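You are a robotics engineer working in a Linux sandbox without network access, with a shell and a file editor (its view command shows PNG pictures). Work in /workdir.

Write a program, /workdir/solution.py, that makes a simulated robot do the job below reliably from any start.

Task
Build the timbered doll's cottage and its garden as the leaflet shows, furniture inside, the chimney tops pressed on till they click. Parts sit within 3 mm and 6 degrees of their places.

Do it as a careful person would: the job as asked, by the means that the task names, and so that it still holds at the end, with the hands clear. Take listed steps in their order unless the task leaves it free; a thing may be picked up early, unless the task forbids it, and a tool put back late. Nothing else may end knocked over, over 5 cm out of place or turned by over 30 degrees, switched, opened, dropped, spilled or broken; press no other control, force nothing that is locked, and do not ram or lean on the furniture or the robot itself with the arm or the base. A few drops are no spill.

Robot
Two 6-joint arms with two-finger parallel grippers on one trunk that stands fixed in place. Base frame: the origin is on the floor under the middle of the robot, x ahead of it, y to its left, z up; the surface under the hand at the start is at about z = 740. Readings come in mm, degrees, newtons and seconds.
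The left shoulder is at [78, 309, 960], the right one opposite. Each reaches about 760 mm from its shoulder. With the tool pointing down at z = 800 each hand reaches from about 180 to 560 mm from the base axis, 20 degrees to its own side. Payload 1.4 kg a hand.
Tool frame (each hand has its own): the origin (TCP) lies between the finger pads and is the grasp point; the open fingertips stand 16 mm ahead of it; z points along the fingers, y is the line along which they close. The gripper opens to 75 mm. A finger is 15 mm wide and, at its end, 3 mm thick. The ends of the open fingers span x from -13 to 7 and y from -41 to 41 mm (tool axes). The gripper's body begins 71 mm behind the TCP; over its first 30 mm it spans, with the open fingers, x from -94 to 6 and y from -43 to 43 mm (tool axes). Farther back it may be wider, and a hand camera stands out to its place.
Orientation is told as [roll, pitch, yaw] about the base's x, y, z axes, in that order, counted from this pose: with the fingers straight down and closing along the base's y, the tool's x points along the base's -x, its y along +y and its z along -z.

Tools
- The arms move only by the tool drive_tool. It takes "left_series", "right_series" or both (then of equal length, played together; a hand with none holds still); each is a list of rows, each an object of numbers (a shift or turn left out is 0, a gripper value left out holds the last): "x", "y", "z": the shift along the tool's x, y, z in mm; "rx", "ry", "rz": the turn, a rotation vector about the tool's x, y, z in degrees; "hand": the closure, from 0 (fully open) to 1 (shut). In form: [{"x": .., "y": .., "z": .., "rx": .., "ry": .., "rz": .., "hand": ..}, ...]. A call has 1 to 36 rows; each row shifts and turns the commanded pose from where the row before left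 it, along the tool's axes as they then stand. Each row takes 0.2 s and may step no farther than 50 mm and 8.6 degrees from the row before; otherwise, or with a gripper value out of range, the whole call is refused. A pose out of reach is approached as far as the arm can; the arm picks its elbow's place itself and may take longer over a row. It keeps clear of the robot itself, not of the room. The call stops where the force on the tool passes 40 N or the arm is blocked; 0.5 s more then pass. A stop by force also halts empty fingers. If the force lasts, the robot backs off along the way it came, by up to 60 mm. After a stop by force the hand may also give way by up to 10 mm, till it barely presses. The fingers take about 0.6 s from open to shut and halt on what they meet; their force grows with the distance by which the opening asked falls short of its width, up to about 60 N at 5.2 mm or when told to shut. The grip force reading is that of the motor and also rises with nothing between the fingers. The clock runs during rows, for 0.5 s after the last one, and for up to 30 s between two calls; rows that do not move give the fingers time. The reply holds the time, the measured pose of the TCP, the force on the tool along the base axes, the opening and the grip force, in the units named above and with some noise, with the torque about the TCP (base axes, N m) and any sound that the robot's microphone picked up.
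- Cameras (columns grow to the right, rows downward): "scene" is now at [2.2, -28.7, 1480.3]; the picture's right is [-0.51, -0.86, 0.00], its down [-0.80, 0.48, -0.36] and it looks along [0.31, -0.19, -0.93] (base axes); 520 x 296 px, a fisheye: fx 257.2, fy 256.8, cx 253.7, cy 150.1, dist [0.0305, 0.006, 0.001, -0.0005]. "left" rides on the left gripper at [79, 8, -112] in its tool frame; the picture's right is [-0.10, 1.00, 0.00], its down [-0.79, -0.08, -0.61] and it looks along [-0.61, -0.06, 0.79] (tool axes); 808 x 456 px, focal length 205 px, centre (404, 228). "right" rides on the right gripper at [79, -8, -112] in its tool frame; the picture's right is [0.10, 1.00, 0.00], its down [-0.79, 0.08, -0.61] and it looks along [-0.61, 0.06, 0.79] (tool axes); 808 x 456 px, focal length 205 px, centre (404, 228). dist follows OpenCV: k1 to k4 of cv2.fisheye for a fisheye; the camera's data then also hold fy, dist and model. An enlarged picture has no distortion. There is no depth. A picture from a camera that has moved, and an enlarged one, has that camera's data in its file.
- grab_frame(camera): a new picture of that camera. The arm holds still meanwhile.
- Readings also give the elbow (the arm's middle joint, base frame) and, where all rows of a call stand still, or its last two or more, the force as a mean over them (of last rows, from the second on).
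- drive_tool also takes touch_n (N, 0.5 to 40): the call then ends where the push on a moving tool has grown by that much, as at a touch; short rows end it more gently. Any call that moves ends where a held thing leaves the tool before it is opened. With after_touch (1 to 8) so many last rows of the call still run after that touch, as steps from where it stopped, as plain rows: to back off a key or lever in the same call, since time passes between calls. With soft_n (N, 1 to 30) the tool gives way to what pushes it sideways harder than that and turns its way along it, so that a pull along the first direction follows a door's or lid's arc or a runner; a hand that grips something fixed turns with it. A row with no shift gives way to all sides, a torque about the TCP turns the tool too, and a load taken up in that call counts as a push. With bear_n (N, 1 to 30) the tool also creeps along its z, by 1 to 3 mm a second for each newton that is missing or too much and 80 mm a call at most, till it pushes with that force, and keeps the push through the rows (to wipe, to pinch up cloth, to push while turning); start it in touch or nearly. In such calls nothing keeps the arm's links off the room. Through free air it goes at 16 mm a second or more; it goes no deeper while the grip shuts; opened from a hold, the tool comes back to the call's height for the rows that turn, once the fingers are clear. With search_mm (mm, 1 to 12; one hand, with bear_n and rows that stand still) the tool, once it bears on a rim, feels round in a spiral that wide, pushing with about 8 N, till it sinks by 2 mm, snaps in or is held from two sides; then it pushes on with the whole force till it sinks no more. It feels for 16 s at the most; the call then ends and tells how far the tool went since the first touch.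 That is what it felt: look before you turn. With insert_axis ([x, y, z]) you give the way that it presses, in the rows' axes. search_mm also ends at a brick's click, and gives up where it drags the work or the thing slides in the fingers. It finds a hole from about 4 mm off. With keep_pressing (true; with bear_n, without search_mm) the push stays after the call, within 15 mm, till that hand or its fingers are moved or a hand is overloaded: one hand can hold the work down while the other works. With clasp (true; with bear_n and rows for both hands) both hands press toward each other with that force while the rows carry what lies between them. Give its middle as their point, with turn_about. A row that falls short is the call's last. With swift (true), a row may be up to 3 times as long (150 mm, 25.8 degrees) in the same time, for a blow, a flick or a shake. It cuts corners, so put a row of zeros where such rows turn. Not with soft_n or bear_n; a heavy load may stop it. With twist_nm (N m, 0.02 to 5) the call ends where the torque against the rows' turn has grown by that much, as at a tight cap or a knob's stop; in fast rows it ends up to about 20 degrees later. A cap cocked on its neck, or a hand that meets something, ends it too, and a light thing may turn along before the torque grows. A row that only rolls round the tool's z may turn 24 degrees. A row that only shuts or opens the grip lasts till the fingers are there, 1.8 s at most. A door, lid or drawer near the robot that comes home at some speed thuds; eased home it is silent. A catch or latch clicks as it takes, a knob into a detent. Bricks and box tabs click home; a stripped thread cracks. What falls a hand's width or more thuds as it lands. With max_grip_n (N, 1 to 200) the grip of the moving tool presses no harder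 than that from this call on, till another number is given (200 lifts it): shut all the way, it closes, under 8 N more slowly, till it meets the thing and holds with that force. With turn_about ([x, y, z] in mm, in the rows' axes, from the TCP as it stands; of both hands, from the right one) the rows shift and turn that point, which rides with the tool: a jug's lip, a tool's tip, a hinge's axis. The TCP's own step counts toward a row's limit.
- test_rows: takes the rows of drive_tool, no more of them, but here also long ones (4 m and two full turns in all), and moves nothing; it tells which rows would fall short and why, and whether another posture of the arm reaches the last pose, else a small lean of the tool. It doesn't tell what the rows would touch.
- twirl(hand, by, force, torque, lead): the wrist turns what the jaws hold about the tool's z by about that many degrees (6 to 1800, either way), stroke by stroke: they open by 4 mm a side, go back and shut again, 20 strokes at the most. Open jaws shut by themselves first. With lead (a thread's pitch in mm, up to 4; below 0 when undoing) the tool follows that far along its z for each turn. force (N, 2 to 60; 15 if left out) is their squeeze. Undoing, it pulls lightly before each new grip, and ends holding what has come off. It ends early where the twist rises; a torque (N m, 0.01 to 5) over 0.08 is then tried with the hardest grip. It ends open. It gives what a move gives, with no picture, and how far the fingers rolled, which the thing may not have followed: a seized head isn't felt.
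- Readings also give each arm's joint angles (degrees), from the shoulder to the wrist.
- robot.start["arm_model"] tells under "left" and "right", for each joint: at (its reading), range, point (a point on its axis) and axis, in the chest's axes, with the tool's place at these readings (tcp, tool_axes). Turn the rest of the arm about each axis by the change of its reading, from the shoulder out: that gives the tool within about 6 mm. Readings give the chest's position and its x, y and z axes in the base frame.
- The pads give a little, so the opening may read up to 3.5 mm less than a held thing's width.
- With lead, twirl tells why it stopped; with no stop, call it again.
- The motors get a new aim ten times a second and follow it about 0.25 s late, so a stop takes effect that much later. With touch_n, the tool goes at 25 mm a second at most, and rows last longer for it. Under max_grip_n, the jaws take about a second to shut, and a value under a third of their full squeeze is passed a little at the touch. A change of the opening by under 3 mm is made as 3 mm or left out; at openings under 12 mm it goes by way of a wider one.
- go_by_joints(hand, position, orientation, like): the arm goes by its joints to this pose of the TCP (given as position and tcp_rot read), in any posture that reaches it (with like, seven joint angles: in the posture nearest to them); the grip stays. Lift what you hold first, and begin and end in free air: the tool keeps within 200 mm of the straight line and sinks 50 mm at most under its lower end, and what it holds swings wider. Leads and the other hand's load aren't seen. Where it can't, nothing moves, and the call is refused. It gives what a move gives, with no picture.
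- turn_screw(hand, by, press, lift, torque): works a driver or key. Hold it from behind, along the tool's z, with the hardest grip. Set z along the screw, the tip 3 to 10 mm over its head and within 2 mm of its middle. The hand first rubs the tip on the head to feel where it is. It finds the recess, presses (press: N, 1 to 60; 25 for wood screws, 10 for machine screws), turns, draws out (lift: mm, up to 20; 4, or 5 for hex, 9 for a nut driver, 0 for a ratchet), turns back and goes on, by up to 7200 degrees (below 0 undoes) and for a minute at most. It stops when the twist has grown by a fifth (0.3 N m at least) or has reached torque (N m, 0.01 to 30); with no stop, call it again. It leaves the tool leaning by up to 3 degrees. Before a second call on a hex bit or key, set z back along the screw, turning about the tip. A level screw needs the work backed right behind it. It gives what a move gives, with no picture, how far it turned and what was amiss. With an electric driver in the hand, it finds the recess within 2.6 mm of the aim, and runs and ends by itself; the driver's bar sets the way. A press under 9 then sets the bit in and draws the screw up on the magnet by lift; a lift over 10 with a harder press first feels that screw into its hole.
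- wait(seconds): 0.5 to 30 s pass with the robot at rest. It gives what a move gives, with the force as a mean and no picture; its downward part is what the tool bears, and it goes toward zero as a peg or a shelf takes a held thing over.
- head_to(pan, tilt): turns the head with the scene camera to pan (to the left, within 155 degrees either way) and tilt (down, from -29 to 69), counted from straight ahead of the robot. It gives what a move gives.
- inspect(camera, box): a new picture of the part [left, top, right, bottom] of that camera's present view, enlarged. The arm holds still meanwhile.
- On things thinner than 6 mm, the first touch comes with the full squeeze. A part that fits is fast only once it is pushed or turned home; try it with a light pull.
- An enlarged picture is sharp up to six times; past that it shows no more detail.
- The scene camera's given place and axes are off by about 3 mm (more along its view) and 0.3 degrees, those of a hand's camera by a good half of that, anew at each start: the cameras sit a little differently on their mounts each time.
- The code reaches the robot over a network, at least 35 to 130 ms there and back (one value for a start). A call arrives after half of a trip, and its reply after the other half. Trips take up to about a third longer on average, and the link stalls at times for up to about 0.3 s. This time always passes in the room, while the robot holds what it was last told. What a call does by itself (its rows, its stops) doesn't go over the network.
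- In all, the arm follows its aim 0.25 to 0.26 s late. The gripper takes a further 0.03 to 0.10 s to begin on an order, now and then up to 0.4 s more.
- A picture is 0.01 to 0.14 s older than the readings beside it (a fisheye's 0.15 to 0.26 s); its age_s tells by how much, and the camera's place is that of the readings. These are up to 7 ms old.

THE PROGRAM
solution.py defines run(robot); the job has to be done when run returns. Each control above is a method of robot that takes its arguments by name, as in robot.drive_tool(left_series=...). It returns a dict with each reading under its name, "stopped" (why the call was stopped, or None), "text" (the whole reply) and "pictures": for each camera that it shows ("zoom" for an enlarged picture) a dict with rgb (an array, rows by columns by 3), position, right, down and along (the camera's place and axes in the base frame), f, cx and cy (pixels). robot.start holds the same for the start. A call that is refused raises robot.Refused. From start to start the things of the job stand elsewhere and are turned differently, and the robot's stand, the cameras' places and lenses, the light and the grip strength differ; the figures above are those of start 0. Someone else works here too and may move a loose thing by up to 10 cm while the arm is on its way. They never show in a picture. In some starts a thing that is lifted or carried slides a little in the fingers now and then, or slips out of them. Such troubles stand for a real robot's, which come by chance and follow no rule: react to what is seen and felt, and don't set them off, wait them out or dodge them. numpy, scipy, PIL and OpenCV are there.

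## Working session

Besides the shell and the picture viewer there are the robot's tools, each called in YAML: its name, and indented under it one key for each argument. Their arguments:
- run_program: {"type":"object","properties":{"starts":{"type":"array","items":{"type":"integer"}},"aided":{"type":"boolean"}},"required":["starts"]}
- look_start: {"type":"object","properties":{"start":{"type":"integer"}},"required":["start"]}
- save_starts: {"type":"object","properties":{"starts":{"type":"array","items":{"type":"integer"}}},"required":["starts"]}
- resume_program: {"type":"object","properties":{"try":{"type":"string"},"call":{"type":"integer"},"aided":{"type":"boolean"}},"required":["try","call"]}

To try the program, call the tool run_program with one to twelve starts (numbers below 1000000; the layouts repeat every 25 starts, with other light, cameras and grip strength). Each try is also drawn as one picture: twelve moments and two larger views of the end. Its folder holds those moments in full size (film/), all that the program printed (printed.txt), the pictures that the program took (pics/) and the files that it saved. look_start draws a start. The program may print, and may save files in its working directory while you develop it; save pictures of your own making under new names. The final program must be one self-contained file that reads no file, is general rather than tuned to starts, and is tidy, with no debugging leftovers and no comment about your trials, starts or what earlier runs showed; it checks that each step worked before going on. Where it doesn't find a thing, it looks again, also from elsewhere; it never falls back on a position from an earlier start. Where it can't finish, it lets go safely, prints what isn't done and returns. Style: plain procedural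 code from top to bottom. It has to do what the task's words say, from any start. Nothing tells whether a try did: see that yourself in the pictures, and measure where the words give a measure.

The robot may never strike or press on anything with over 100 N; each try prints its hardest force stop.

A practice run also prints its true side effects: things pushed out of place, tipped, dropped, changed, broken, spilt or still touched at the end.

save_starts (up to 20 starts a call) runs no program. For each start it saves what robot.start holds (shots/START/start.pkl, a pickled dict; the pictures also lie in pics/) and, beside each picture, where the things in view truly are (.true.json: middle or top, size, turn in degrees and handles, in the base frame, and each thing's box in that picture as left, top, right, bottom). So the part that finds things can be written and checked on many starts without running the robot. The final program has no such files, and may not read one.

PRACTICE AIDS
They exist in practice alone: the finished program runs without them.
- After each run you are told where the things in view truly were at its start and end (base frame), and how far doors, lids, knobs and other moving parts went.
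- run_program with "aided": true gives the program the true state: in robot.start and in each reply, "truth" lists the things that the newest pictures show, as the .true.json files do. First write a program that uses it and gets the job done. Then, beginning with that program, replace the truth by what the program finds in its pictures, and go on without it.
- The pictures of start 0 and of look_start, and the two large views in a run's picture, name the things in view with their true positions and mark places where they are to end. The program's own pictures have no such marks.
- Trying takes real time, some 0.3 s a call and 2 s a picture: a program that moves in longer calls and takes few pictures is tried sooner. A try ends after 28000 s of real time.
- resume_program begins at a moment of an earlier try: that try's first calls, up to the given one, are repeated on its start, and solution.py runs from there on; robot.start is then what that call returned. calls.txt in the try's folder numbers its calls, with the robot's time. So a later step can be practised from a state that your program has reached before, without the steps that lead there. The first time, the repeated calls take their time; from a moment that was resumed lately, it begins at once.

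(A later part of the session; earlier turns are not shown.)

```bash
cd /workdir && cat src/e_plan.py src/e_route.py
```

```text
# ---------------------------------------------------------------------------
# Planning: clearances, paths and grips
# ---------------------------------------------------------------------------

TRAVEL_ROOM = 14.0  # what a travelling arm keeps clear, as it trails its command
LEVERS = np.radians([700, 700, 480, 300, 230, 170.0])  # millimetres per degree of each joint, at the most


def other_hand(hand):
    return HANDS[1 - HANDS.index(hand)]


def link_poses(T, points, axes):
    ends = [points[1], points[2], points[3], apply(T, WRIST)]
    along = [unit(b - a) for a, b in zip(ends, ends[1:])]
    return [pose(a, np.column_stack([np.cross(axes[2], z), axes[2], z])) for a, z in zip(ends, along)]


def finger_poses(T, width):
    return [T @ pose((0, side * max(width, 0) / 2, 0)) for side in (-1, 1)]


def arm_bodies(arm, q=None):
    T, P, A, _ = true_chain(arm, arm["q"] if q is None else q, arm["lean"])
    return ([(PALM_MASK, T)] + list(zip(FINGER_MASKS, finger_poses(T, arm["width"])))
            + list(zip(LINK_MASKS, link_poses(T, P, A))))


def part_pose(job, part):
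    return tool_of(job["arms"][part["hand"]]) @ part["in hand"] if part["hand"] else part["T"]


def goal_of(job, part):
    """Where a part belongs, given how the part that takes it has come to sit."""
    if part["kind"] not in BEARERS:
        return part["goal"]
    bearer = bearer_of(job, part)
    nominal = min(variants(KINDS[bearer["kind"]], bearer["goal"]), key=lambda T: gap(T, bearer["T"])[1])
    return bearer["T"] @ inverse(nominal) @ part["goal"]


def bearer_of(job, part):
    return next((other for other in job["parts"] if other["kind"] == BEARERS.get(part["kind"])), None)


def part_bodies(job, without=()):
    """The parts that are known to be somewhere; those that are built in come first."""
    return [(KINDS[part["kind"]]["shape"], part_pose(job, part)) for part in sorted(job["parts"], key=lambda part: not part["done"])
            if (part["hand"] or part["T"] is not None) and not any(part is other for other in without)]


def obstacles(bodies):
    """The planes and bounding boxes of all solids of bodies, in the kit's frame."""
    planes, low, high = [], [], []
    for form, T in bodies:
        planes.append(form["planes"] @ inverse(T))
        middle, half = apply(T, (form["low"] + form["high"]) / 2), (form["high"] - form["low"]) / 2 @ np.abs(T[:3, :3].T)
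        low.append(middle - half)
        high.append(middle + half)
    return np.concatenate(planes), np.concatenate(low), np.concatenate(high)


def surroundings(job, hand, without=(), other_arm=True):
    """What an arm and its load have to keep clear of."""
    arm = job["arms"][hand]
    return obstacles(FIXED + [(ROOM, np.eye(4)), (TRUNK, arm["kit"])] + part_bodies(job, [arm["held"], *without])
                     + arm_bodies(job["arms"][other_hand(hand)]) * other_arm)


def clearance(around, points, limit):
    """The least distance from points to the obstacles, up to limit; negative inside of them."""
    planes, low, high = around
    near = np.flatnonzero((low < points.max(0) + limit).all(1) & (high > points.min(0) - limit).all(1))
    apart = 0.0
    for k in range(3):
        apart = apart + np.maximum(np.maximum(low[near, k] - points[:, k, None], points[:, k, None] - high[near, k]), 0) ** 2
    i, j = np.nonzero(apart < limit ** 2)
    if not len(i):
        return limit
    distance = (np.einsum("ijk,ik->ij", planes[near[j], :, :3], points[i]) + planes[near[j], :, 3]).max(1)
    return min(limit, np.where(apart[i, j] > 0, np.maximum(distance, np.sqrt(apart[i, j])), distance).min())


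def finger_points(T, width, finger=FINGER_SKIN):
    points = finger + [0, width / 2, 0]
    return apply(T, np.r_[points, points * [1, -1, 1]])


def arm_clearance(arm, around, q, width, limit, load=None):
    """How clear the arm is at the angles q; its palm and links are given some room of their own."""
    T, P, A, _ = true_chain(arm, q, np.zeros(6))
    least = clearance(around, finger_points(T, width), limit)
    if load is not None:
        least = clearance(around, apply(T, load), max(least, 0.1)) if least > 0 else least
    for points in [apply(T, PALM_SKIN)] + [apply(L, link) for L, link in zip(link_poses(T, P, A), LINK_SKINS)]:
        if least > 0:
            least = min(least, clearance(around, points, least + 5) - 5)
    return least


def load_of(arm):
    part = arm["held"]
    return apply(part["in hand"], KINDS[part["kind"]]["skin"]) if part else None


def way_is_clear(room_at, a, b):
    """Walks from the angles a to b in steps that the clearance found allows."""
    length, done = np.linalg.norm((b - a) * LEVERS) + 1e-6, 0.0
    while done < 1:
        room = room_at(a + (b - a) * done)
        if room < 0:
            return False
        done += (room + 7) / length
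    return True


def plan_path(job, hand, goal):
    """Joint angles to pass on the way to goal, or None."""
    arm, around = job["arms"][hand], surroundings(job, hand)
    start, load = arm["q"], load_of(arm)
    ends = [min(TRAVEL_ROOM, arm_clearance(arm, around, q, arm["width"], TRAVEL_ROOM, load) - 1) for q in (start, goal)]

    def room_at(q):
        needed = min(end + 0.25 * np.linalg.norm((q - at) * LEVERS) for end, at in zip(ends, (start, goal)))
        return arm_clearance(arm, around, q, arm["width"], 36, load) - min(needed, TRAVEL_ROOM)

    if ends[1] < 0:
        return None
    if way_is_clear(room_at, start, goal):
        return [goal]
    low, high = arm["range"][:, 0] + 8, arm["range"][:, 1] - 8
    low[2], low[4], high[4] = STRAIGHT_ELBOW + 8, 20, 160
    trees = [[(start, [])], [(goal, [])]]
    for attempt in range(400):
        mine, theirs = trees[attempt % 2], trees[1 - attempt % 2]
        q, trail = mine[job["dice"].integers(len(mine))]
        lift = np.array([0, -1.0, 0.3, 0.7, 0, 0]) * job["dice"].uniform(4, 30)
        new = np.clip(q + lift + job["dice"].normal(0, min(2 + attempt / 4, 22), 6), low, high)
        if room_at(new) < 0 or not way_is_clear(room_at, q, new):
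            continue
        mine.append((new, trail + [q]))
        for there, rest in sorted(theirs, key=lambda node: np.linalg.norm((node[0] - new) * LEVERS))[:2]:
            if way_is_clear(room_at, new, there):
                path = trail + [q, new, there] + rest[::-1]
                return (path[::-1] if attempt % 2 else path)[1:]
    return None


# ---------------------------------------------------------------------------
# Grips, and routes from where a part is to where it belongs
# ---------------------------------------------------------------------------

GROUND_CORNER, GROUND_SIZE = np.array([-400, -650]), np.array([600, 1300])  # of the height map, in cells of 1 mm
MARGINS, MARGIN_COSTS = (1, 2, 4, 7), np.array([np.inf, 3.0, 1.2, 0.4, 0.0])
# Where the arm cannot reach otherwise, the pads meet a part at a slant: a lean, a skew about the upright, and their cost.
SQUARE, SLANTS = [(0, 0, 0)], sorted(range(-27, 28, 3), key=abs)[1:]
PUTTING_SLANTS = [(lean, 0, 2 + (lean / 8) ** 2) for lean in SLANTS]
TAKING_SLANTS = SQUARE + [(0, skew, 3 + (skew / 10) ** 2) for skew in SLANTS] + [(lean, 0, 7 + (lean / 6) ** 2) for lean in SLANTS]
BACK_OFF, STAND_OFF = 35.0, 65.0  # how far a hand waits from a part that lies, and from one in the other hand
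TABLE_COST, HANDOVER_COST = 6.0, 8.0


def backed(tool, distance):
    return tool @ pose(-distance * Z)


def ground_under(bodies, ground):
    """A height map with bodies added."""
    ground = ground.copy()
    for form, T in bodies:
        corners = apply(T, form["points"])[:, :2] - GROUND_CORNER
        (x0, y0), (x1, y1) = np.clip([corners.min(0), corners.max(0) + 1], 0, GROUND_SIZE).astype(int)
        spots = np.mgrid[x0:x1, y0:y1, :1].reshape(3, -1).T + np.r_[GROUND_CORNER + 0.5, 0]
        tops = 1e5 * (1 - cast([(form, T)], 1e5 * Z, spots - 1e5 * Z)[0])
        ground[x0:x1, y0:y1] = np.maximum(ground[x0:x1, y0:y1], tops.reshape(x1 - x0, y1 - y0))
    return ground


def ground_of(job, without=()):
    if "ground" not in job:
        job["ground"] = ground_under(FIXED + [(LEAFLET, np.eye(4)), (TRUNK, job["arms"]["left"]["kit"])],
                                     np.full(GROUND_SIZE, TABLE_Z, np.float32))
    return ground_under(part_bodies(job, list(without) + [part for part in job["parts"] if part["hand"]]), job["ground"])


def cells_of(points):
    """Where points lie in a flattened height map."""
    x, y = (np.clip(points[..., k] - GROUND_CORNER[k], 0, GROUND_SIZE[k] - 1).astype(np.int32) for k in (0, 1))
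    return x * np.int32(GROUND_SIZE[1]) + y


def widened(ground):
    """The height map grown by each of the margins."""
    return [cv2.dilate(ground, cv2.getStructuringElement(cv2.MORPH_ELLIPSE, (2 * r + 1, 2 * r + 1))).ravel() + 0.7 * r - 0.4
            for r in MARGINS]


def spread_out(poses, points):
    """Points, alike or each pose's own, as all the poses place them."""
    poses = poses.astype(np.float32)
    return points.astype(np.float32) @ np.swapaxes(poses[..., :3, :3], -1, -2) + poses[..., None, :3, 3]


def hand_distance(points, width, slack):
    """How far points in the tool's frame are from a hand that closes to width from slack a side wider."""
    x, y, z = points[..., 0], np.abs(points[..., 1]) - width / 2, points[..., 2]
    heights, rears, thicks = np.array(FINGER)[::-1].T
    finger = np.maximum.reduce([z - 16, x - FINGER_FRONT, 0.7 * (np.interp(z, heights, rears) - x),
                                y - slack - np.interp(z, heights, thicks), 5 * (0.9 - y)])
    palm = np.maximum.reduce([z + 56, np.abs(points[..., 1]) - 50, -102 - x, x - 108, np.minimum(x - 12, z + 96)])
    return np.minimum(finger, palm)


def grips_of(kind, finely=False):
    """All ways to take a kind of part: the tool's poses in its frame, the widths, the costs and the pads' middles."""
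    if finely in kind["grips"]:
        return kind["grips"][finely]
    planes, grips, dice = kind["shape"]["planes"], [], np.random.default_rng(0)
    heights, rears, _ = np.array(FINGER)[::-1].T
    for rank, (axis, bounds) in enumerate(kind["faces"]):
        normal, extent = np.eye(3)[axis], np.ptp(bounds, axis=1)
        width, narrow = extent[axis], np.delete(extent, axis).min() < 14
        ticks = [[b.mean()] if k == axis else np.arange(b[0] + 0.75, b[1], 1.5) for k, b in enumerate(bounds)]
        face = np.stack(np.meshgrid(*ticks), -1).reshape(-1, 3)
        for side in (1, -1):
            surface = face + side * normal * (width / 2 - 0.2)
            face = face[(surface @ planes[..., :3].transpose(0, 2, 1) + planes[:, None, :, 3]).max(2).min(0) < 0.8]
        pitch = np.clip(extent / 8, 3, 12)
        spots = np.unique(np.round((face - bounds.mean(1)) / pitch), axis=0) * pitch + bounds.mean(1)
        for angle in range(0, 360, 5 if finely else 10) if kind["turns"] or axis < 2 else (0,):
            for side in (1, -1):
                z = turn(normal, angle) @ np.roll(normal, 1)
                R = np.column_stack([np.cross(side * normal, z), side * normal, z])
                tips = np.concatenate([spots - ahead * z for ahead in ((9, 12, 14.5) if narrow else (9,))])
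                x, _, depth = np.moveaxis((face - tips[:, None]) @ R, -1, 0)
                inset = np.minimum.reduce([16 - depth, depth + 17, FINGER_FRONT - x, 0.7 * (x - np.interp(depth, heights, rears))])
                weight = np.clip(inset / 4, 0, 1)
                keep = (weight.sum(1) > 1) & (depth.min(1) > -45)
                weight, tips, swallowed = weight[keep], tips[keep], -depth[keep].min(1)
                area = weight.sum(1)
                pad = weight @ face / area[:, None]
                span = weight @ (face ** 2).sum(1) / area - (pad ** 2).sum(1)
                cost = (12 / (span + 1) + 8 / (area + 1) + np.linalg.norm((pad - kind["middle"])[:, :2], axis=1) / 18
                        + np.maximum(0, swallowed - 5) / 40)
                G = np.tile(pose(R=R), (len(tips), 1, 1))
                G[:, :3, 3] = tips
                room = hand_distance((kind["skin"] - tips[:, None]) @ R, width, 6).min(1, initial=9)
                cost = cost + np.clip((3 - room) / 1.5, 0, None) ** 2
                keep = np.flatnonzero((room > 0.9) & (cost < 14))
                most = 45 if finely else 7 if z[2] > 0.2 else 12 if rank and kind["turns"] else 45
                keep = keep[np.argsort(cost[keep] + dice.random(len(keep)))[:most]]
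                grips.append((G[keep], np.full(len(keep), width), cost[keep], pad[keep]))
    kind["grips"][finely] = dict(zip(("G", "width", "cost", "pad"), (np.concatenate(column) for column in zip(*grips))))
    return kind["grips"][finely]


def variants(kind, T):
    """The poses that put a part where T does."""
    return np.array([T @ flat_pose(0, 0, 0, angle) for angle in kind["turns"] or range(0, 360, 15)])


def slanted(tools, pads, lean, skew):
    """Tool poses turned about the pads, so that the line they close along is out of level, or swung round."""
    R = Rotation.from_rotvec(np.radians(lean * unit(np.cross(tools[:, :3, 1], Z)) + skew * Z)).as_matrix()
    tools = tools.copy()
    tools[:, :3, :3], tools[:, :3, 3] = R @ tools[:, :3, :3], pads + np.einsum("ijk,ik->ij", R, tools[:, :3, 3] - pads)
    return tools


def reach_costs(arm, tools, rise):
    """What speaks against tool poses for the arm itself, which also has to rise and back off from them."""
    cost = np.full(len(tools), np.inf)
    k = np.flatnonzero((tools[:, 2, 2] < 0.2) & (np.abs(tools[:, 2, 1]) < 0.55) & ((tools[:, 2] @ HAND_CORNERS.T).min(1) > TABLE_Z))
    cost[k] = (np.arccos(np.clip(-tools[k, 2, 2], -1, 1)) / 0.9) ** 2 + 4 * tools[k, 2, 1] ** 2
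    for before, after in ((0, 0), (rise, 0), (0, -BACK_OFF)):
        cost[k] += rough_joints(arm, pose(before * Z) @ tools[k] @ pose(after * Z))[1] / 3
        k = k[np.isfinite(cost[k])]
    return cost


def trunk_room(aims, widths):
    """How far hands at reckoned poses are from the robot's platform and the feet of its arms, up to 50."""
    room, near = np.full(len(aims), 50.0), np.flatnonzero((aims[:, 0, 3] < 400) & (aims[:, 2, 3] < 1150))
    for some in np.array_split(near, len(near) // 300 + 1):
        x, y, z = np.moveaxis(spread_out(aims[some], HAND_HULL + HULL_OPENS * widths[some, None, None]), -1, 0)
        for beside, above in ((x - 160, np.maximum(z - 842, 785 - z)), (np.hypot(x - 60, np.abs(y) - 300) - 48, z - 985)):
            apart = np.where((beside > 0) & (above > 0), np.hypot(beside, above), np.maximum(beside, above))
            room[some] = np.minimum(room[some], apart.min(1))
    return room


def trunk_costs(arm, tools, widths):
    """What speaks against tool poses that the robot will hardly let its hand take, or come to."""
    rooms = [trunk_room(reckoned(arm, rough_joints(arm, backed(tools, back))[0] + SHOULDER_FRICTION), widths + 12) + back / 8
             for back in (0, BACK_OFF)]
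    return np.where(np.minimum(*rooms) > 2, np.clip((15 - np.minimum(*rooms)) / 3.5, 0, None) ** 2, np.inf)


def room_costs(tools, widths, grounds):
    """What speaks against tool poses in a height map's surroundings. The palm has to keep the widest margin."""
    def margins_kept(tools, points, grounds):
        placed = spread_out(tools, points)
        cells = cells_of(placed)
        return sum((placed[..., 2] > ground[cells]).all(1) for ground in grounds)

    cost, k = np.full(len(tools), np.inf), np.flatnonzero(margins_kept(tools, PALM_SWEEP, grounds[-1:]))
    fingers = FINGER_SWEEP + np.sign(FINGER_SWEEP[:, 1:2]) * widths[k, None, None] / 2 * Y
    cost[k] = MARGIN_COSTS[margins_kept(tools[k], fingers, grounds)]
    return cost


def stances(arm, grips, poses, rise, grounds=None, slants=SQUARE):
    """For each grip the least cost of holding a part at one of the poses, which pose that is, and the pads' slant."""
    square = (poses[None] @ grips["G"][:, None]).reshape(-1, 4, 4)
    pads, widths = spread_out(poses, grips["pad"]).transpose(1, 0, 2).reshape(-1, 3), np.repeat(grips["width"], len(poses))
    tools, cost, slant = square.copy(), np.full(len(square), np.inf), np.zeros((len(square), 2))
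    k = np.flatnonzero(square[:, 2, 2] < 0.2)
    for lean, skew, extra in slants:
        k = k[(cost[k] > extra + 4) & (np.abs(square[k, 2, 1]) < (0.1 if extra else 0.55))]
        if len(k):
            tried = slanted(square[k], pads[k], lean, skew)
            # Skewed fingers that lie flat would squeeze a part out over their edges.
            costs = reach_costs(arm, tried, rise) + extra + (skew / 6) ** 2 * (1 / (tried[:, 2, 2] ** 2 + 0.01) - 0.99)
            if grounds is not None:
                hopeful = np.flatnonzero(costs < cost[k])
                for some in np.array_split(hopeful, len(hopeful) // 500 + 1):
                    costs[some] += room_costs(tried[some], widths[k[some]], grounds)
                hopeful = np.flatnonzero(costs < cost[k])
                if len(hopeful):
                    costs[hopeful] += trunk_costs(arm, tried[hopeful], widths[k[hopeful]])
            better = costs < cost[k]
            cost[k[better]], tools[k[better]], slant[k[better]] = costs[better], tried[better], (lean, skew)
    which = cost.reshape(-1, len(poses)).argmin(1)
    best = np.arange(len(which)) * len(poses) + which
    return {"cost": cost[best], "T": poses[which], "lean": slant[best, 0], "skew": slant[best, 1], "tool": tools[best]}


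def goal_stances(job, part, arm, grips, grounds):
    """Stances at a part's goal. A panel may be let go part way down its grooves, or leaning in their mouths."""
    kind, depth, best = KINDS[part["kind"]], part["depth"], None
    ways = [(depth, SQUARE, 0), (25, SQUARE, 1.5), (8, PUTTING_SLANTS, 1.5)][:3 if depth > 25 else 1]
    for sunk, slants, extra in ways:
        if best is None or (best["cost"] + grips["cost"]).min() > extra + 2:
            way = stances(arm, grips, variants(kind, shifted(goal_of(job, part), (depth - sunk) * Z)), sunk + 16, grounds, slants)
            blind = 4 * np.clip(way["tool"][:, 2, :3] @ arm["mount"][:3, 2] + 0.35, 0, None)
            way.update(cost=way["cost"] + extra + blind + bad_luck(part, arm["hand"], way["tool"]), sunk=np.full(len(blind), sunk))
            if best is not None:
                kept = best["cost"] <= way["cost"]
                for name in way:
                    way[name][kept] = best[name][kept]
            best = way
    return best


def resting_places(job, kind, ground, rests):
    """Free places on the mat or beside it where a part can be put down in one of the rests."""
    dice, count = job["dice"], 2500
    middle = (job["arms"]["left"]["kit"] @ [380, 0, 0, 1])[:2]
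    spots = dice.uniform((TABLE_FRONT + 30 + kind["size"] / 3, -520), (MAT_BOX[1], 520), (count, 2))
    on_mat = ground.ravel()[cells_of(spots)] > TABLE_Z / 2
    poses = np.array([flat_pose(*spot, TABLE_Z * (not high), dice.uniform(0, 360)) @ rests[dice.integers(len(rests))]
                      for spot, high in zip(spots, on_mat)])
    cells = cells_of(spread_out(poses, kind["skin"][::1 + len(kind["skin"]) // 300]))
    room = np.where(on_mat, *(cv2.distanceTransform(np.uint8(np.abs(ground - level) < 0.5), cv2.DIST_L2, 3).ravel()[cells].min(1)
                              for level in (0, TABLE_Z)))
    order = np.argsort(np.linalg.norm(spots - middle, axis=1) / 12 - np.minimum(room, 30) + dice.uniform(0, 12, count))
    return poses[order[room[order] > 6][:70]]


def handover_costs(kind, grips):
    """For each pair of grips, what speaks against two hands having them at once, and the part's turn between them."""
    turns = np.array([flat_pose(0, 0, 0, angle) for angle in kind["turns"] or (0, 90, 180, 270)])
    between = np.linalg.inv(grips["G"])[:, None, None] @ turns[None, None] @ grips["G"][None, :, None]
    room = np.full(between.shape[:3], -1.0)
    a, b, c = np.nonzero(between[..., 2, 2] < 0.5)
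    for some in np.array_split(np.arange(len(a)), len(a) // 2000 + 1):
        points = HAND_OUTLINE + np.sign(HAND_OUTLINE[:, 1:2]) * (grips["width"][b[some], None, None] / 2) * Y
        room[a[some], b[some], c[some]] = hand_distance(spread_out(between[a[some], b[some], c[some]], points),
                                                        grips["width"][a[some], None], 6).min(1)
    room = np.minimum(room, room.transpose(1, 0, 2)[..., -np.arange(len(turns))])
    cost = np.where(room > 3, np.clip((9 - room) / 4, 0, None) ** 2, np.inf)
    return cost.min(2), turns[cost.argmin(2)]


def meeting_pose(job, giver, given, taken, width):
    """A pose in the air at which a part can pass from one grip to another that is so wide, or None."""
    arms = job["arms"][giver], job["arms"][other_hand(giver)]
    poses = np.tile(np.eye(4), (4000, 1, 1))
    poses[:, :3, :3] = Rotation.from_quat(job["dice"].normal(size=(len(poses), 4))).as_matrix()
    poses[:, :3, 3] = apply(arms[0]["kit"], job["dice"].uniform((330, -120, 930), (480, 120, 1050), (len(poses), 3)))
    cost = sum(rough_joints(arm, poses @ backed(G, back))[1] / 2 + (poses @ G)[:, 2, 2] / 2
               for arm, G in zip(arms, (given, taken)) for back in (0, STAND_OFF))
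    arounds = [surroundings(job, arm["hand"], other_arm=False) for arm in arms]
    for k in np.argsort(cost)[:25]:
        if np.isfinite(cost[k]):
            q = [joints_for(arm, poses[k] @ G) for arm, G in zip(arms, (given, taken))]
            giving, waiting = arm_bodies(arms[0], q[0]), joints_for(arms[1], poses[k] @ backed(taken, STAND_OFF))
            if (all(arm_clearance(arm, around, angles, 30, 30) >= 25 for arm, around, angles in zip(arms, arounds, q))
                    and arm_clearance(arms[1], obstacles(giving[3:]), q[1], 30, 20) >= 15
                    and arm_clearance(arms[1], arounds[1], waiting, width + 12, 20) >= 15
                    and arm_clearance(arms[1], obstacles(giving), waiting, width + 12, 20) >= 8):
                return poses[k]
    return None


def some_of(grips, k):
    return {name: column[k] for name, column in grips.items()}


def held_grip(part):
    return {"G": inverse(part["in hand"])[None], "width": np.array([part["width"]]), "cost": np.zeros(1), "pad": part["pad"][None]}


def rise_at(part, T):
    """How far a part at T has to be lifted to be well free."""
    return 12 + (part["depth"] if gap(T, part["goal"])[0] < part["depth"] + 5 else 13)


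def arm_fits(job, part, hand, tool):
    """Whether the arm's links are clear with its tool there."""
    arm = job["arms"][hand]
    T, P, A, _ = true_chain(arm, joints_for(arm, tool), np.zeros(6))
    around = surroundings(job, hand, [part], other_arm=False)
    return all(clearance(around, apply(L, link), 15) > 12 for L, link in zip(link_poses(T, P, A), LINK_SKINS))


def bad_luck(part, hand, tools):
    """What speaks against tool poses that are like those which have been tried before."""
    cost = np.zeros(len(tools))
    for tried_hand, tried in part["tried"]:
        unlike = np.linalg.norm(tools[:, :3, 3] - tried[:3, 3], axis=1) / 15 + np.linalg.norm(tools[:, :3, :3] - tried[:3, :3], axis=(1, 2))
        cost += 1.5 * np.clip(1 - unlike, 0, 1) * (tried_hand == hand)
    return cost


def next_leg(job, part, keeper=None):
    """The best next thing to do with a part: to "take" it, or else to bring it to the "goal", "table" or other "hand".

    If a hand is named as its keeper, the route only has to end in that hand.
    """
    for thorough, finely in ((False, False), (True, False), (True, False), (True, True)):
        leg = plan_route(job, part, grips_of(KINDS[part["kind"]], finely), thorough, keeper)
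        if leg:
            return leg
        if thorough and not part["hand"] and not KINDS[part["kind"]]["turns"]:
            part["T"] = part["T"] @ flat_pose(0, 0, 0, 5)
    return None


def plan_route(job, part, grips, thorough, keeper=None):
    """The first leg of the cheapest route. Changes of grip are weighed if they promise much, or if asked to be thorough."""
    kind, arms = KINDS[part["kind"]], [job["arms"][hand] for hand in HANDS]
    ground = ground_of(job, [part])
    grounds, busy = widened(ground), np.array([[np.inf if arm["held"] and arm["held"] is not part else 0] for arm in arms])

    def at_goal(grips):
        ends = [goal_stances(job, part, arm, grips, grounds) for arm in arms]
        for hand, stance in zip(HANDS, ends) if keeper else ():
            stance["cost"] = np.minimum(stance["cost"], 40) + (0 if hand == keeper else np.inf)
        return ends

    if part["hand"]:
        held = held_grip(part)
        ends = at_goal(held)
        h = HANDS.index(part["hand"])
        if ends[h]["cost"][0] < part["expected"] + 2 and arm_fits(job, part, HANDS[h], ends[h]["tool"][0]):
            return dict(some_of(ends[h], 0), to="goal")
        grips = {name: np.concatenate([held[name], grips[name]]) for name in grips}
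        start = np.full((2, len(grips["G"])), np.inf)
        start[h, 0] = 0
    else:
        picks = [stances(arm, grips, variants(kind, part["T"]), rise_at(part, part["T"]), grounds, TAKING_SLANTS) for arm in arms]
        # A light grip with slanted pads lifts a part straight only from over its middle.
        aside = np.linalg.norm((grips["pad"] - kind["middle"]) @ part["T"][:2, :3].T, axis=1)
        start = grips["cost"] + busy + [pick["cost"] + aside * (pick["lean"] != 0) / 4 + bad_luck(part, hand, pick["tool"])
                                        + (aside + 15 * (grips["width"] < 6)) * (pick["skew"] / 28) ** 2
                                        for hand, pick in zip(HANDS, picks)]
    ends = at_goal(grips)
    end = np.array([stance["cost"] for stance in ends])
    places, table, pair, few = [], np.zeros((0,) + end.shape), np.zeros((0, 0)), np.zeros(0, int)
    if np.isinf(start).all():
        return None
    if thorough or not (start + end).min() < start.min() + (end + grips["cost"]).min() + TABLE_COST:
        noise = job["dice"].exponential(1.5, end.shape[1])
        ranked = [np.argsort(cost + noise)[:np.isfinite(cost).sum()] for cost in [*start, *(end + grips["cost"])]]
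        many, few = (np.unique(np.concatenate([order[:count] for order in ranked])) for count in (200, 45))
        rests = [rest for rest in rests_of(kind, 0.25) if rest[2, 3] + kind["middle"] @ rest[2, :3] > 4]
        places = resting_places(job, kind, ground, rests) if rests else []
        table = np.full((len(places),) + end.shape, np.inf)
        for m, place in enumerate(places):
            for h, arm in enumerate(arms):
                table[m, h, many] = stances(arm, some_of(grips, many), variants(kind, place)[::1 + 2 * (not kind["turns"])], 40)["cost"]
        pair, pair_turns = handover_costs(kind, some_of(grips, few))
    checked = {}
    for _ in range(400):
        to_go = end
        for _ in range(2):
            onward = to_go + grips["cost"] + busy
            by_table = table + (table + onward).min((1, 2), keepdims=True) + TABLE_COST
            by_hand = np.full(end.shape + (len(few),), np.inf)
            by_hand[:, few] = pair + onward[::-1, None, few] + HANDOVER_COST
            options = np.array([end, by_table.min(0, initial=np.inf), by_hand.min(2, initial=np.inf)])
            to_go = options.min(0)
        h, g = np.unravel_index((start + to_go).argmin(), end.shape)
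        if np.isinf(start[h, g] + to_go[h, g]):
            break
        way = options[:, h, g].argmin()
        if way == 0:
            leg = dict(some_of(ends[h], g), to="goal")
            if not arm_fits(job, part, HANDS[h], leg["tool"]):
                end[h, g] = np.inf
                continue
        elif way == 1:
            m = by_table[:, h, g].argmin()
            if m not in checked:
                checked[m] = [stances(arm, some_of(grips, many), variants(kind, places[m]), 40, grounds) for arm in arms]
                table[m][:, many] = [stance["cost"] for stance in checked[m]]
                continue
            leg = dict(some_of(checked[m][h], np.searchsorted(many, g)), to="table")
            if not arm_fits(job, part, HANDS[h], leg["tool"]):
                table[m, h, g] = np.inf
                continue
        else:
            a, b = np.searchsorted(few, g), by_hand[h, g].argmin()
            leg = dict(some_of(grips, few[b]), to="hand", turn=pair_turns[a, b], expected=end[1 - h, few[b]])
            leg["T"] = meeting_pose(job, HANDS[h], grips["G"][g], leg["turn"] @ leg["G"], leg["width"])
            if leg["T"] is None:
                pair[a, b] = np.inf
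                continue
        if part["hand"]:
            return leg
        if arm_fits(job, part, HANDS[h], picks[h]["tool"][g]):
            return {**some_of(picks[h], g), **some_of(grips, g), "to": "take", "hand": HANDS[h], "then": leg,
                    "total": start[h, g] + to_go[h, g], "expected": end[h, g] if way == 0 else -np.inf}
        start[h, g] = np.inf
    return None
```

```bash
cd /workdir && cat src/i_work.py
```

```text
# ---------------------------------------------------------------------------
# Taking, passing and fitting parts
# ---------------------------------------------------------------------------

FIRM, MILD, LIGHT = 200, 22, 8  # limits of the grip's force


def nearest_variant(kind, T, like):
    """The pose that puts a part where T does and is most like the pose like."""
    if not kind["turns"]:
        R = T[:3, :3].T @ like[:3, :3]
        return T @ flat_pose(0, 0, 0, np.degrees(np.arctan2(R[1, 0] - R[0, 1], R[0, 0] + R[1, 1])))
    return min(variants(kind, T), key=lambda variant: gap(variant, like)[1])


def foot_errors(kind, T, goal):
    """How far the corners of a part's underside are beside their places at the most, and how far above them."""
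    points = kind["shape"]["points"]
    foot = box_corners(points[points[:, 2] < 3].min(0), points[points[:, 2] < 3].max(0)) * [1, 1, 0] * bool(kind["turns"])
    errors = apply(T, foot) - apply(goal, foot)
    return np.linalg.norm(errors[:, :2], axis=1).max(), errors[:, 2].max()


def opening_for(job, part, hand, tool, width):
    """How wide the fingers may be opened around a part without meeting anything, be it beneath them or beside them."""
    around = surroundings(job, hand, [part])
    rooms = {extra: np.array([clearance(around, finger_points(shifted(tool, up * Z), width + extra), 3) for up in (0, 2.5)])
             for extra in (12, 9, 6)}
    return next(width + extra for extra, room in rooms.items() if (room > rooms[6] - 0.3).all())


def holds(job, part):
    return job["arms"][part["hand"]]["width"] > max(part["width"] - 4.5, 0.6)


def note_held(job, part, hand, leg, tool):
    """Notes that a hand has shut on a part, having aimed for the pose tool."""
    slide = twist_between(np.eye(4), inverse(tool) @ tool_of(job["arms"][hand])) * [1, 0, 1, 0, 1, 0]
    job["arms"][hand]["held"] = part
    part.update({"hand": hand, "T": None, "in hand": inverse(leg["G"] @ nudged(np.eye(4), slide)), "width": leg["width"],
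                 "pad": leg["pad"], "expected": leg["expected"], "likeness": 0.7})


def note_free(job, part, T):
    part.update({"seen at": part_pose(job, part)[:3, 3], "T": T, "examined": False})
    job["arms"][part["hand"]]["held"], part["hand"] = None, None


def close_on(job, hand, tool, width, newtons=FIRM, slant=0):
    """Slides the open fingers over a part to the true pose tool, and shuts them; tells whether they hold it."""
    arm = job["arms"][hand]
    approach(job, hand, backed(tool, BACK_OFF + 6), backed(tool, 20))
    for tolerance in (1.2, 1.5, 1.8, 4):
        error = approach(job, hand, backed(tool, 16), tool)
        DEBUG("   close_on", error[:3], np.degrees(error[3:]))
        if "out of reach" in job["reply"]["text"] and np.linalg.norm(error[:3]) > 3:
            break
        if np.linalg.norm(error[:3]) < tolerance:
            set_opening(job, hand, 0, max_grip_n=newtons)
            DEBUG("   grip", arm["width"], width, job["reply"][hand + "_grasp_force"])
            return max(width - 4.5, 0.6) < arm["width"] < width + 2 + slant / 2
    return False


def lift(job, hand, rise, **options):
    """Raises the tool straight up, and then further from the shoulder."""
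    arm, tool = job["arms"][hand], tool_of(job["arms"][hand])
    aims = aims_through(arm, line(tool, shifted(tool, rise * Z), 7)) if rise else [arm["aim"]]
    q = solve_joints(arm, aims[-1])[0]
    drive(job, hand, aims + eased(arm, q, q - [0, 3.5, 0, 0, 0, 0], 30), still=0, **options)


def withdraw(job, hand, opening):
    """Opens the fingers and draws them back."""
    tool = tool_of(job["arms"][hand])
    set_opening(job, hand, opening)
    glide(job, hand, line(tool, shifted(backed(tool, BACK_OFF), 3 * Z), 7))


def grasp(job, part, leg):
    """Shuts a hand on a part, unless a last look shows that it does not lie as was thought; tells whether it is held."""
    hand, kind, thought = leg["hand"], KINDS[part["kind"]], part["T"]
    slant = abs(leg["lean"] + leg["skew"])
    opening = opening_for(job, part, hand, leg["tool"], leg["width"] + abs(leg["lean"]) / 3 + abs(leg["skew"]) / 2)
    part["tried"].append((hand, leg["tool"]))
    arrive(job, hand, backed(leg["tool"], BACK_OFF), opening)
    take_stock(job, hand, corners_of(kind, thought, 90), part)
    view, bodies = look(job, hand, corners_of(kind, thought, 8)), scenery(job, [part])
    T, _, found = fit_near(kind, [view], bodies, thought, spread((1.5, 1.5, 0.5), (1, 1, 2.5)))
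    DEBUG("   last look %.2f" % found, twist_between(thought, T)[:3], np.degrees(twist_between(thought, T)[3:]))
    DEBUG_view(view, bodies, dict(part, T=T), "take")
    if not is_there(kind, T, [view], bodies, found) or gap(T, thought)[0] > 5 or gap(T, thought)[1] > 8:
        part["doubted"] = not part["doubted"]
        if part["doubted"]:
            part["examined"] = False
            return False
        # It has just been found there again, so this camera is at fault.
        T = thought
    part.update({"T": T, "doubted": False})
    # Slanted pads would wrench a part that stands in a slot, so they hold it lightly till it is out.
    tool = T @ inverse(thought) @ leg["tool"]
    if not close_on(job, hand, tool, leg["width"], LIGHT if leg["lean"] else MILD if slant else FIRM, slant):
        part["examined"] = False
        withdraw(job, hand, opening)
        return False
    note_held(job, part, hand, leg, tool)
    return True


def work_loose(job, hand):
    """Pulls gently at a part that slanted pads may have wedged in its slot, and sways it; tells whether it has come out."""
    arm = job["arms"][hand]
    start, risen = tool_of(arm), 0
    across = unit(start[:3, 1] * [1, 1, 0])
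    for sway in (1, 1.5, 2, 2.5, 3, 3, 3.5, 3.5, 4, 4):
        forces = [2.5 * Z + sway * np.sin(angle) * across for angle in np.linspace(0, 2 * np.pi, 13)[1:]]
        drive(job, hand, [aim_for(arm, shifted(start, risen * Z), force, -1) for force in forces], still=0)
        risen = tool_of(arm)[2, 3] - start[2, 3]
        DEBUG("   swayed", sway, tool_of(arm)[:3, 3] - start[:3, 3], arm["width"])
        if risen > 14:
            return True
    return False


def take(job, part, leg):
    if not grasp(job, part, leg):
        return
    hand, slant = leg["hand"], leg["lean"] or leg["skew"]
    free = not slant or work_loose(job, hand)
    if free:
        lift(job, hand, rise_at(part, part_pose(job, part)) - 14 * bool(slant))
    if not free or slant and is_astray(job["arms"][hand], 35, 8):
        let_go(job, part)
    elif slant:
        set_opening(job, hand, 0, max_grip_n=FIRM)
        DEBUG("   tightened", job["arms"][hand]["width"], job["reply"][hand + "_grasp_force"])


def find_in_hand(job, part, views, bodies):
    """Where a part that has slid or swung between the pads may be now."""
    kind, pinch, dice = KINDS[part["kind"]], tool_of(job["arms"][part["hand"]]) @ pose(9 * Z), job["dice"]
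    views = [weigh(view, bodies, 4) for view in views]

    def vary(trials, step):
        moves = np.tile(np.eye(4), (len(trials), 1, 1))
        moves[:, :3, :3] = Rotation.from_rotvec(dice.normal(0, 0.25 * step, (len(trials), 1)) * Y).as_matrix()
        moves[:, [0, 2], 3] = dice.normal(0, 3.5 * step, (len(trials), 2))
        return pinch @ moves @ inverse(pinch) @ trials

    seeds = vary(np.tile(part_pose(job, part), (1500, 1, 1)), 2.5)
    return climb(seeds, lambda trials: support_for(kind, trials, views)[0], vary)[0][0]


def is_pinched(job, part, T):
    """Whether a part at T would have anything between the pads."""
    x, y, z = apply(inverse(tool_of(job["arms"][part["hand"]])) @ T, KINDS[part["kind"]]["skin"]).T
    between = y[(np.abs(z) < 16) & (x < FINGER_FRONT) & (x > np.interp(z, *np.array(FINGER)[::-1, :2].T))]
    return len(between) > 0 and abs(between.max() + between.min()) < 5


def measure_held(job, part, hands, points=np.zeros((0, 3))):
    """Finds how a held part sits in the hand, from views that also take in points; returns the views."""
    kind, T = KINDS[part["kind"]], part_pose(job, part)
    if not holds(job, part):
        raise Mishap(f"the {part['kind']} has slipped out")
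    views, bodies = [look(job, hand, np.r_[corners_of(kind, T), points]) for hand in hands], scenery(job, [part])
    seen, cov, found = fit_near(kind, views, bodies, T, spread(2, 2))
    if found < 0.8 * part["likeness"] or not is_there(kind, seen, views, bodies, found):
        wider = [look(job, hand, np.r_[corners_of(kind, T, 25), points]) for hand in hands]
        guess = fit_part(kind, wider, bodies, find_in_hand(job, part, wider, bodies), spread(2, 3), (14, 8, 5, 3))[0]
        again = fit_part(kind, views, bodies, guess, spread(2, 2), (8, 5, 3, 2))
        DEBUG("   searched in hand %.2f -> %.2f" % (found, again[2]), gap(seen, again[0]))
        if again[2] > max(found + 0.1, 0.45) and is_pinched(job, part, again[0]) and is_there(kind, again[0], views, bodies, again[2]):
            seen, cov, found = again
    DEBUG("   held %.2f" % found, ["%.2f" % v["found"] for v in views], twist_between(T, seen)[:3], np.degrees(twist_between(T, seen)[3:]), "sd", np.sqrt(np.diag(cov))[:3])
    DEBUG_view(views, bodies, dict(part, T=seen), "held")
    if found < 0.3:
        raise Mishap(f"the {part['kind']} cannot be made out in the hand")
    part.update({"in hand": inverse(tool_of(job["arms"][part["hand"]])) @ seen, "likeness": found})
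    return views


def let_go(job, part):
    hand = part["hand"]
    relax(job, hand)
    opening = opening_for(job, part, hand, tool_of(job["arms"][hand]), part["width"])
    note_free(job, part, part_pose(job, part))
    withdraw(job, hand, opening)


def stand_up(job, part, lean, hands):
    """Loosens the grip on a panel that leans in the mouths of its grooves, and nudges it upright so that it slides down."""
    hand, kind, T = part["hand"], KINDS[part["kind"]], part_pose(job, part)
    tool, pad, goal = tool_of(job["arms"][hand]), apply(T, part["pad"]), nearest_variant(kind, part["goal"], T)
    wrist, slack = apply(tool, WRIST), 4 + 10 * np.tan(np.radians(abs(lean) + 8))
    axis = np.cross(pad - wrist, -unit(T[:3, 2] * [1, 1, 0]))
    relax(job, hand)
    note_free(job, part, T)
    set_opening(job, hand, part["width"] + 2 * slack)
    last = tool
    for further in (-1, 2, 5, 8):
        angle = np.degrees((part["pad"][2] * np.sin(np.radians(abs(lean))) + slack + further) / np.linalg.norm(axis))
        nudge = turned(tool, turn(axis, angle), wrist)
        glide(job, hand, line(last, nudge, 1.5), still=4)
        views, last = [look(job, watcher, corners_of(kind, goal, 8)) for watcher in hands], nudge
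        seen, _, found = fit_part(kind, views, scenery(job, [part]), goal, spread(1, 1), (5, 3, 2))
        DEBUG("   nudged", further, "found %.2f" % found, gap(seen, goal))
        if found > 0.55 and gap(seen, goal)[0] < 2:
            break
    withdraw(job, hand, part["width"] + 2 * slack + 3)


def set_down(job, part, leg, blindly=False):
    """Puts a held part on the mat, to be taken anew."""
    hand = part["hand"]
    arm = job["arms"][hand]
    arrive(job, hand, shifted(leg["tool"], 18 * Z))
    if not blindly:
        measure_held(job, part, [hand])
    tool = leg["T"] @ inverse(part["in hand"])
    if gap(tool, leg["tool"])[0] > 6 or gap(tool, leg["tool"])[1] > 8:
        return
    approach(job, hand, shifted(tool, 24 * Z), shifted(tool, 6 * Z))
    drive(job, hand, [aim_for(arm, T) for T in line(shifted(tool, 6 * Z), tool, 3)] + [aim_for(arm, tool, -2 * Z)])
    let_go(job, part)
    part["T"] = leg["T"]
    lift(job, hand, 0)


def hand_over(job, part, leg):
    """Passes a held part to the other hand."""
    giver, taker = part["hand"], other_hand(part["hand"])
    thought, width = part["in hand"], part["width"]
    park(job, taker)
    travel(job, giver, joints_for(job["arms"][giver], leg["T"] @ inverse(thought)))
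    grip = leg["turn"] @ leg["G"]
    travel(job, taker, joints_for(job["arms"][taker], backed(part_pose(job, part) @ grip, STAND_OFF)), leg["width"] + 12)
    approach(job, taker, backed(part_pose(job, part) @ grip, STAND_OFF - 3), backed(part_pose(job, part) @ grip, 45), 0.9)
    measure_held(job, part, [taker, giver])
    if gap(thought, part["in hand"])[0] > 4 or gap(thought, part["in hand"])[1] > 6:
        return
    tool = part_pose(job, part) @ grip
    if not close_on(job, taker, tool, leg["width"]):
        withdraw(job, taker, leg["width"] + 12)
        return
    job["arms"][giver]["held"] = None
    note_held(job, part, taker, leg, tool)
    withdraw(job, giver, width + 12)
    glide(job, giver, line(tool_of(job["arms"][giver]), backed(tool_of(job["arms"][giver]), 30), 15), still=0)
    park(job, giver)


def call_watcher(job, hand, part, points):
    """Brings the other hand's camera to see a part, by points, from another side than a hand's own; returns the hands that see.

    A turned part shows well enough from straight across, where the fingers hide less of it.
    """
    helper, arm = other_hand(hand), job["arms"][hand]
    own = unit(((tool_of(arm) @ arm["mount"])[:3, 3] - points.mean(0)) * [1, 1, not KINDS[part["kind"]]["turns"]])
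    return [hand] + [helper] * go_to_view(job, helper, points, lambda sides: 4 * (sides @ own) ** 2 + 2.5 * sides[:, 2] ** 2, subject=part)


def measure_bearer(job, part, views):
    """Measures how the part sits that is to take this one."""
    bearer = bearer_of(job, part)
    if bearer:
        T, _, found = fit_near(KINDS[bearer["kind"]], views, scenery(job, [bearer]), bearer["T"], spread(0.8, 0.5))
        DEBUG("   bearer %.2f" % found, twist_between(bearer["goal"], T)[:3], np.degrees(twist_between(bearer["goal"], T)[3:]))
        if found < 0.2 and bearer["kind"] == "chimney":
            bearer.update({"done": False, "examined": False})
            raise Mishap(f"the {bearer['kind']} is not in its place")
        bearer["T"] = T if found > 0.4 else bearer["T"]


def fit_in(job, part, leg):
    """Lowers a held part into its place, guided by the cameras, and lets it go."""
    hand, kind, depth = part["hand"], KINDS[part["kind"]], part["depth"]
    arm, lean = job["arms"][hand], turn(np.cross(leg["tool"][:3, 1], Z), leg["lean"])

    def place(sunk):
        goal = nearest_variant(kind, goal_of(job, part), leg["T"])
        return pose(goal[:3, 3] + (depth - sunk) * Z, lean @ goal[:3, :3])

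    def tool(sunk):
        return place(sunk) @ inverse(part["in hand"])

    def measure():
        measure_bearer(job, part, measure_held(job, part, hands, mouth))

    def errors(sunk):
        return foot_errors(kind, part_pose(job, part), place(sunk))

    def lower(start, end, newtons):
        aims = [aim_for(arm, T) for T in line(tool(start), tool(end), 4)]
        drive(job, hand, aims + [aim_for(arm, tool(end), -Z * newtons * share) for share in (0.5, 1)])
        DEBUG("   lowered to", end, "errors %.2f %.2f" % errors(end), arm["force"])

    planned, mouth = tool(0), corners_of(kind, place(0), 6) * [1, 1, 0] + (place(0)[2, 3] + 2) * Z
    part["tried"].append((hand, planned))
    arrive(job, hand, tool(-12))
    hands = call_watcher(job, hand, part, np.r_[mouth, corners_of(kind, place(-4), 0) if kind["turns"] else spots_on(kind, place(-12))])
    measure()
    if gap(planned, tool(0))[0] > 6 or gap(planned, tool(0))[1] > 7:
        return
    first, loose = min(leg["sunk"], 8), leg["lean"] or part["kind"] == "pot"
    for attempt in range(12):
        for rehearsal in range(6):
            approach(job, hand, tool(-4 - RUN_UP), tool(-4))
            DEBUG("   hover %.2f %.2f" % errors(-4))
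            if errors(-4)[0] < 0.5 + 0.1 * rehearsal and abs(errors(-4)[1]) < 3:
                break
        measure()
        DEBUG("   aligned %.2f %.2f" % errors(-4))
        if errors(-4)[0] < 0.9 + 0.05 * attempt:
            lower(-4, first, 1 if leg["lean"] else 3)
            if part["kind"] != "pot":
                measure()
            DEBUG("   entered %.2f %.2f" % errors(first))
            if errors(first)[1] < (first - 2.5 if loose else 1.3 + 0.25 * (first - 3)):
                break
    else:
        lift(job, hand, 15)
        raise Mishap(f"the {part['kind']} does not go in")
    if leg["sunk"] > first:
        lower(first, leg["sunk"], 3)
    if leg["lean"]:
        stand_up(job, part, leg["lean"], hands)
    else:
        let_go(job, part)
    check_placed(job, part, hands)
    lift(job, hand, 0)


def check_placed(job, part, hands):
    """Measures how a part that was let go sits, and marks it done if that is well."""
    kind, bodies, left_at = KINDS[part["kind"]], scenery(job, [part]), part["T"]
    goal = nearest_variant(kind, goal_of(job, part), left_at)
    part.update({"T": goal, "examined": False})
    views = [look(job, hand, np.r_[corners_of(kind, goal, 8), corners_of(kind, left_at, 8)]) for hand in hands]
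    T, _, found = fit_near(kind, views, bodies, goal, spread(2, 2))
    if found < 0.6:
        fits = [fit_part(kind, views, bodies, guess, spread(2, 2), (14, 8, 5, 3, 2)) for guess in line(goal, left_at, 6)]
        T, _, found = max(fits + [(T, None, found + 0.05)], key=lambda result: result[2])
    DEBUG("   placed %.2f off %.2f angle %.2f" % (found, *gap(T, nearest_variant(kind, goal, T))), T[:3, 3] - part["goal"][:3, 3])
    DEBUG_view(views, bodies, dict(part, T=T), "placed")
    if is_there(kind, T, views, bodies, found):
        part.update({"T": T, "examined": True})
        part["done"] = is_home(job, part)


def is_home(job, part):
    """Whether a part sits well in its place. A pot has to click first."""
    if part["T"] is None or part["kind"] == "pot" or not part["tried"]:
        return False
    off, angle = gap(part["T"], nearest_variant(KINDS[part["kind"]], goal_of(job, part), part["T"]))
    # The chimney and its pots will share the roof's error.
    return angle < 3.5 and off < (min(1.3 + 0.15 * len(part["tried"]), 2.2) if part["kind"] == "roof" else 2)


def needs_pressing(job, part):
    """Whether a part is a pot that stands on its peg."""
    if part["kind"] != "pot" or part["hand"] or part["T"] is None:
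        return False
    beside, above = foot_errors(KINDS["pot"], part["T"], goal_of(job, part))
    return beside < 2.5 and above < 5 and part["T"][2, 2] > 0.97


def pressing_grip(job, part):
    """The way to take a standing pot in which the arm is stiffest against a push down, or None."""
    kind, grounds, options = KINDS[part["kind"]], widened(ground_of(job, [part])), []
    grips = grips_of(kind)
    for hand, arm in job["arms"].items():
        for angle in range(0, 360, 15):
            # The fingers have to stay clear of the chimney's cap as the pot sinks.
            stance = stances(arm, grips, shifted(part["T"] @ flat_pose(0, 0, 0, angle), -4.5 * Z)[None], 25, grounds)
            stance["tool"] = pose(4.5 * Z) @ stance["tool"]
            cost = stance["cost"] + grips["cost"] + 2 * bad_luck(part, hand, stance["tool"])
            for k in np.argsort(cost)[:min(4, np.isfinite(cost).sum())]:
                give = gap(aim_for(arm, stance["tool"][k]), aim_for(arm, stance["tool"][k], -10 * Z))[0] / 10
                options.append((cost[k] + 2 * give, {**some_of(stance, k), **some_of(grips, k), "hand": hand, "expected": -np.inf}))
    options.sort(key=lambda option: option[0])
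    DEBUG("pot press", [(round(c, 1), leg["hand"], round(angle_between(leg["tool"][:3, 2], -Z))) for c, leg in options[:4]])
    return next((leg for _, leg in options if arm_fits(job, part, leg["hand"], leg["tool"])), None)


def bear_down(job, hand, tool, newtons):
    """Pushes straight down at a true pose and steers against drift; returns the tool's error.

    What the joints give behind their motors shows as a sinking that the tool does not share.
    Across the ridge, a chimney under load holds the tool in place by itself.
    """
    arm = job["arms"][hand]
    drive(job, hand, [aim_for(arm, tool, -Z * newtons)], still=0)
    give = twist_between(tool_of(arm), tool_of(arm, -Z * newtons))[:3]
    error = twist_between(tool_of(arm), tool)[:3]
    error -= np.clip(error[2] / give[2], 0, 1.3) * give
    arm["bias"][:2] += 0.7 * error[:2] * [newtons < 7, 1]
    DEBUG("   pressed", newtons, -error, "give", give, "bias", arm["bias"][:2], "F", arm["force"], job["clicks"])
    return error


def measure_stack(job, hands):
    """Measures the roof and the chimney; returns how far the chimney leans across the ridge, and both have slid along it."""
    roof, chimney = stack = [part for part in job["parts"] if part["kind"] in ("roof", "chimney")]
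    views = [look(job, hand, np.r_[corners_of(KINDS["roof"], roof["T"], 20), np.zeros((1, 3))]) for hand in hands]
    for part in stack:
        T, _, found = fit_near(KINDS[part["kind"]], views, scenery(job, [part]), part["T"], spread((1, 2, 0.4), 0.5))
        DEBUG("   stack", part["kind"], "%.2f" % found, ["%.2f" % v["found"] for v in views], twist_between(part["goal"], T)[:3], np.degrees(twist_between(part["goal"], T)[3:]))
        DEBUG_view(views, scenery(job, [part]), dict(part, T=T), "stack")
        part["T"] = T if found > 0.4 else part["T"]
    for pot in job["parts"]:
        if pot["clicked"] and not pot["hand"]:
            pot["T"] = goal_of(job, pot)
    return np.array([chimney["T"][0, 3] - roof["T"][0, 3], np.mean([part["T"][1, 3] - part["goal"][1, 3] for part in stack]), 0])


def press_on(job, part):
    """Presses a held pot down harder and harder till it clicks, and eases off again."""
    hand, clicks = part["hand"], job["clicks"]
    tool = tool_of(job["arms"][hand])
    try:
        for newtons in range(2, 30, 2):
            error = bear_down(job, hand, tool, newtons)
            if job["clicks"] > clicks or np.linalg.norm(error[:2]) > 6 or error[2] > 8:
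                break
        for newtons in [*range(newtons - 3, 3, -3), 3, 2, 1]:
            bear_down(job, hand, tool, newtons)
    finally:
        part["clicked"] = job["clicks"] > clicks


def centre_stack(job, hand, hands):
    """With a pot in a hand's fingers, eases the chimney upright and the roof along its ridge into its place."""
    for _ in range(4):
        beside = measure_stack(job, hands)
        if np.abs(beside).max() < 1.1:
            break
        tool = shifted(tool_of(job["arms"][hand]), -np.clip(beside, -4, 4))
        any(np.abs(bear_down(job, hand, tool, 2)[:2]).max() < 0.45 for _ in range(6))


def press_home(job, part):
    """Takes hold of a pot on its peg, makes it click, and sets right what that has shifted."""
    leg = pressing_grip(job, part)
    if leg is None:
        raise Mishap("no way to press on the pot")
    if not grasp(job, part, leg):
        return
    hand, helper = leg["hand"], other_hand(leg["hand"])
    arm, hands = job["arms"][hand], [hand]
    bias = arm["bias"].copy()
    DEBUG_save(job, "held")
    try:
        if not part["clicked"]:
            press_on(job, part)
        top = box_corners((-45, -85, ROOF_Z), (45, 85, CAP_Z))
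        hands += [helper] * go_to_view(job, helper, top, lambda sides: 4 * sides[:, 1] ** 2 + 2 * sides[:, 2] ** 2)
        centre_stack(job, hand, hands)
    except Mishap as mishap:
        print(f"pressing the pot: {mishap}")
    arm["bias"] = bias
    let_go(job, part)
    beside = measure_stack(job, hands)
    if part["clicked"]:
        part.update({"examined": True, "done": np.abs(beside).max() < min(1.3 + 0.12 * len(part["tried"]), 2.5)})
    else:
        check_placed(job, part, hands)
    lift(job, hand, 0)
```

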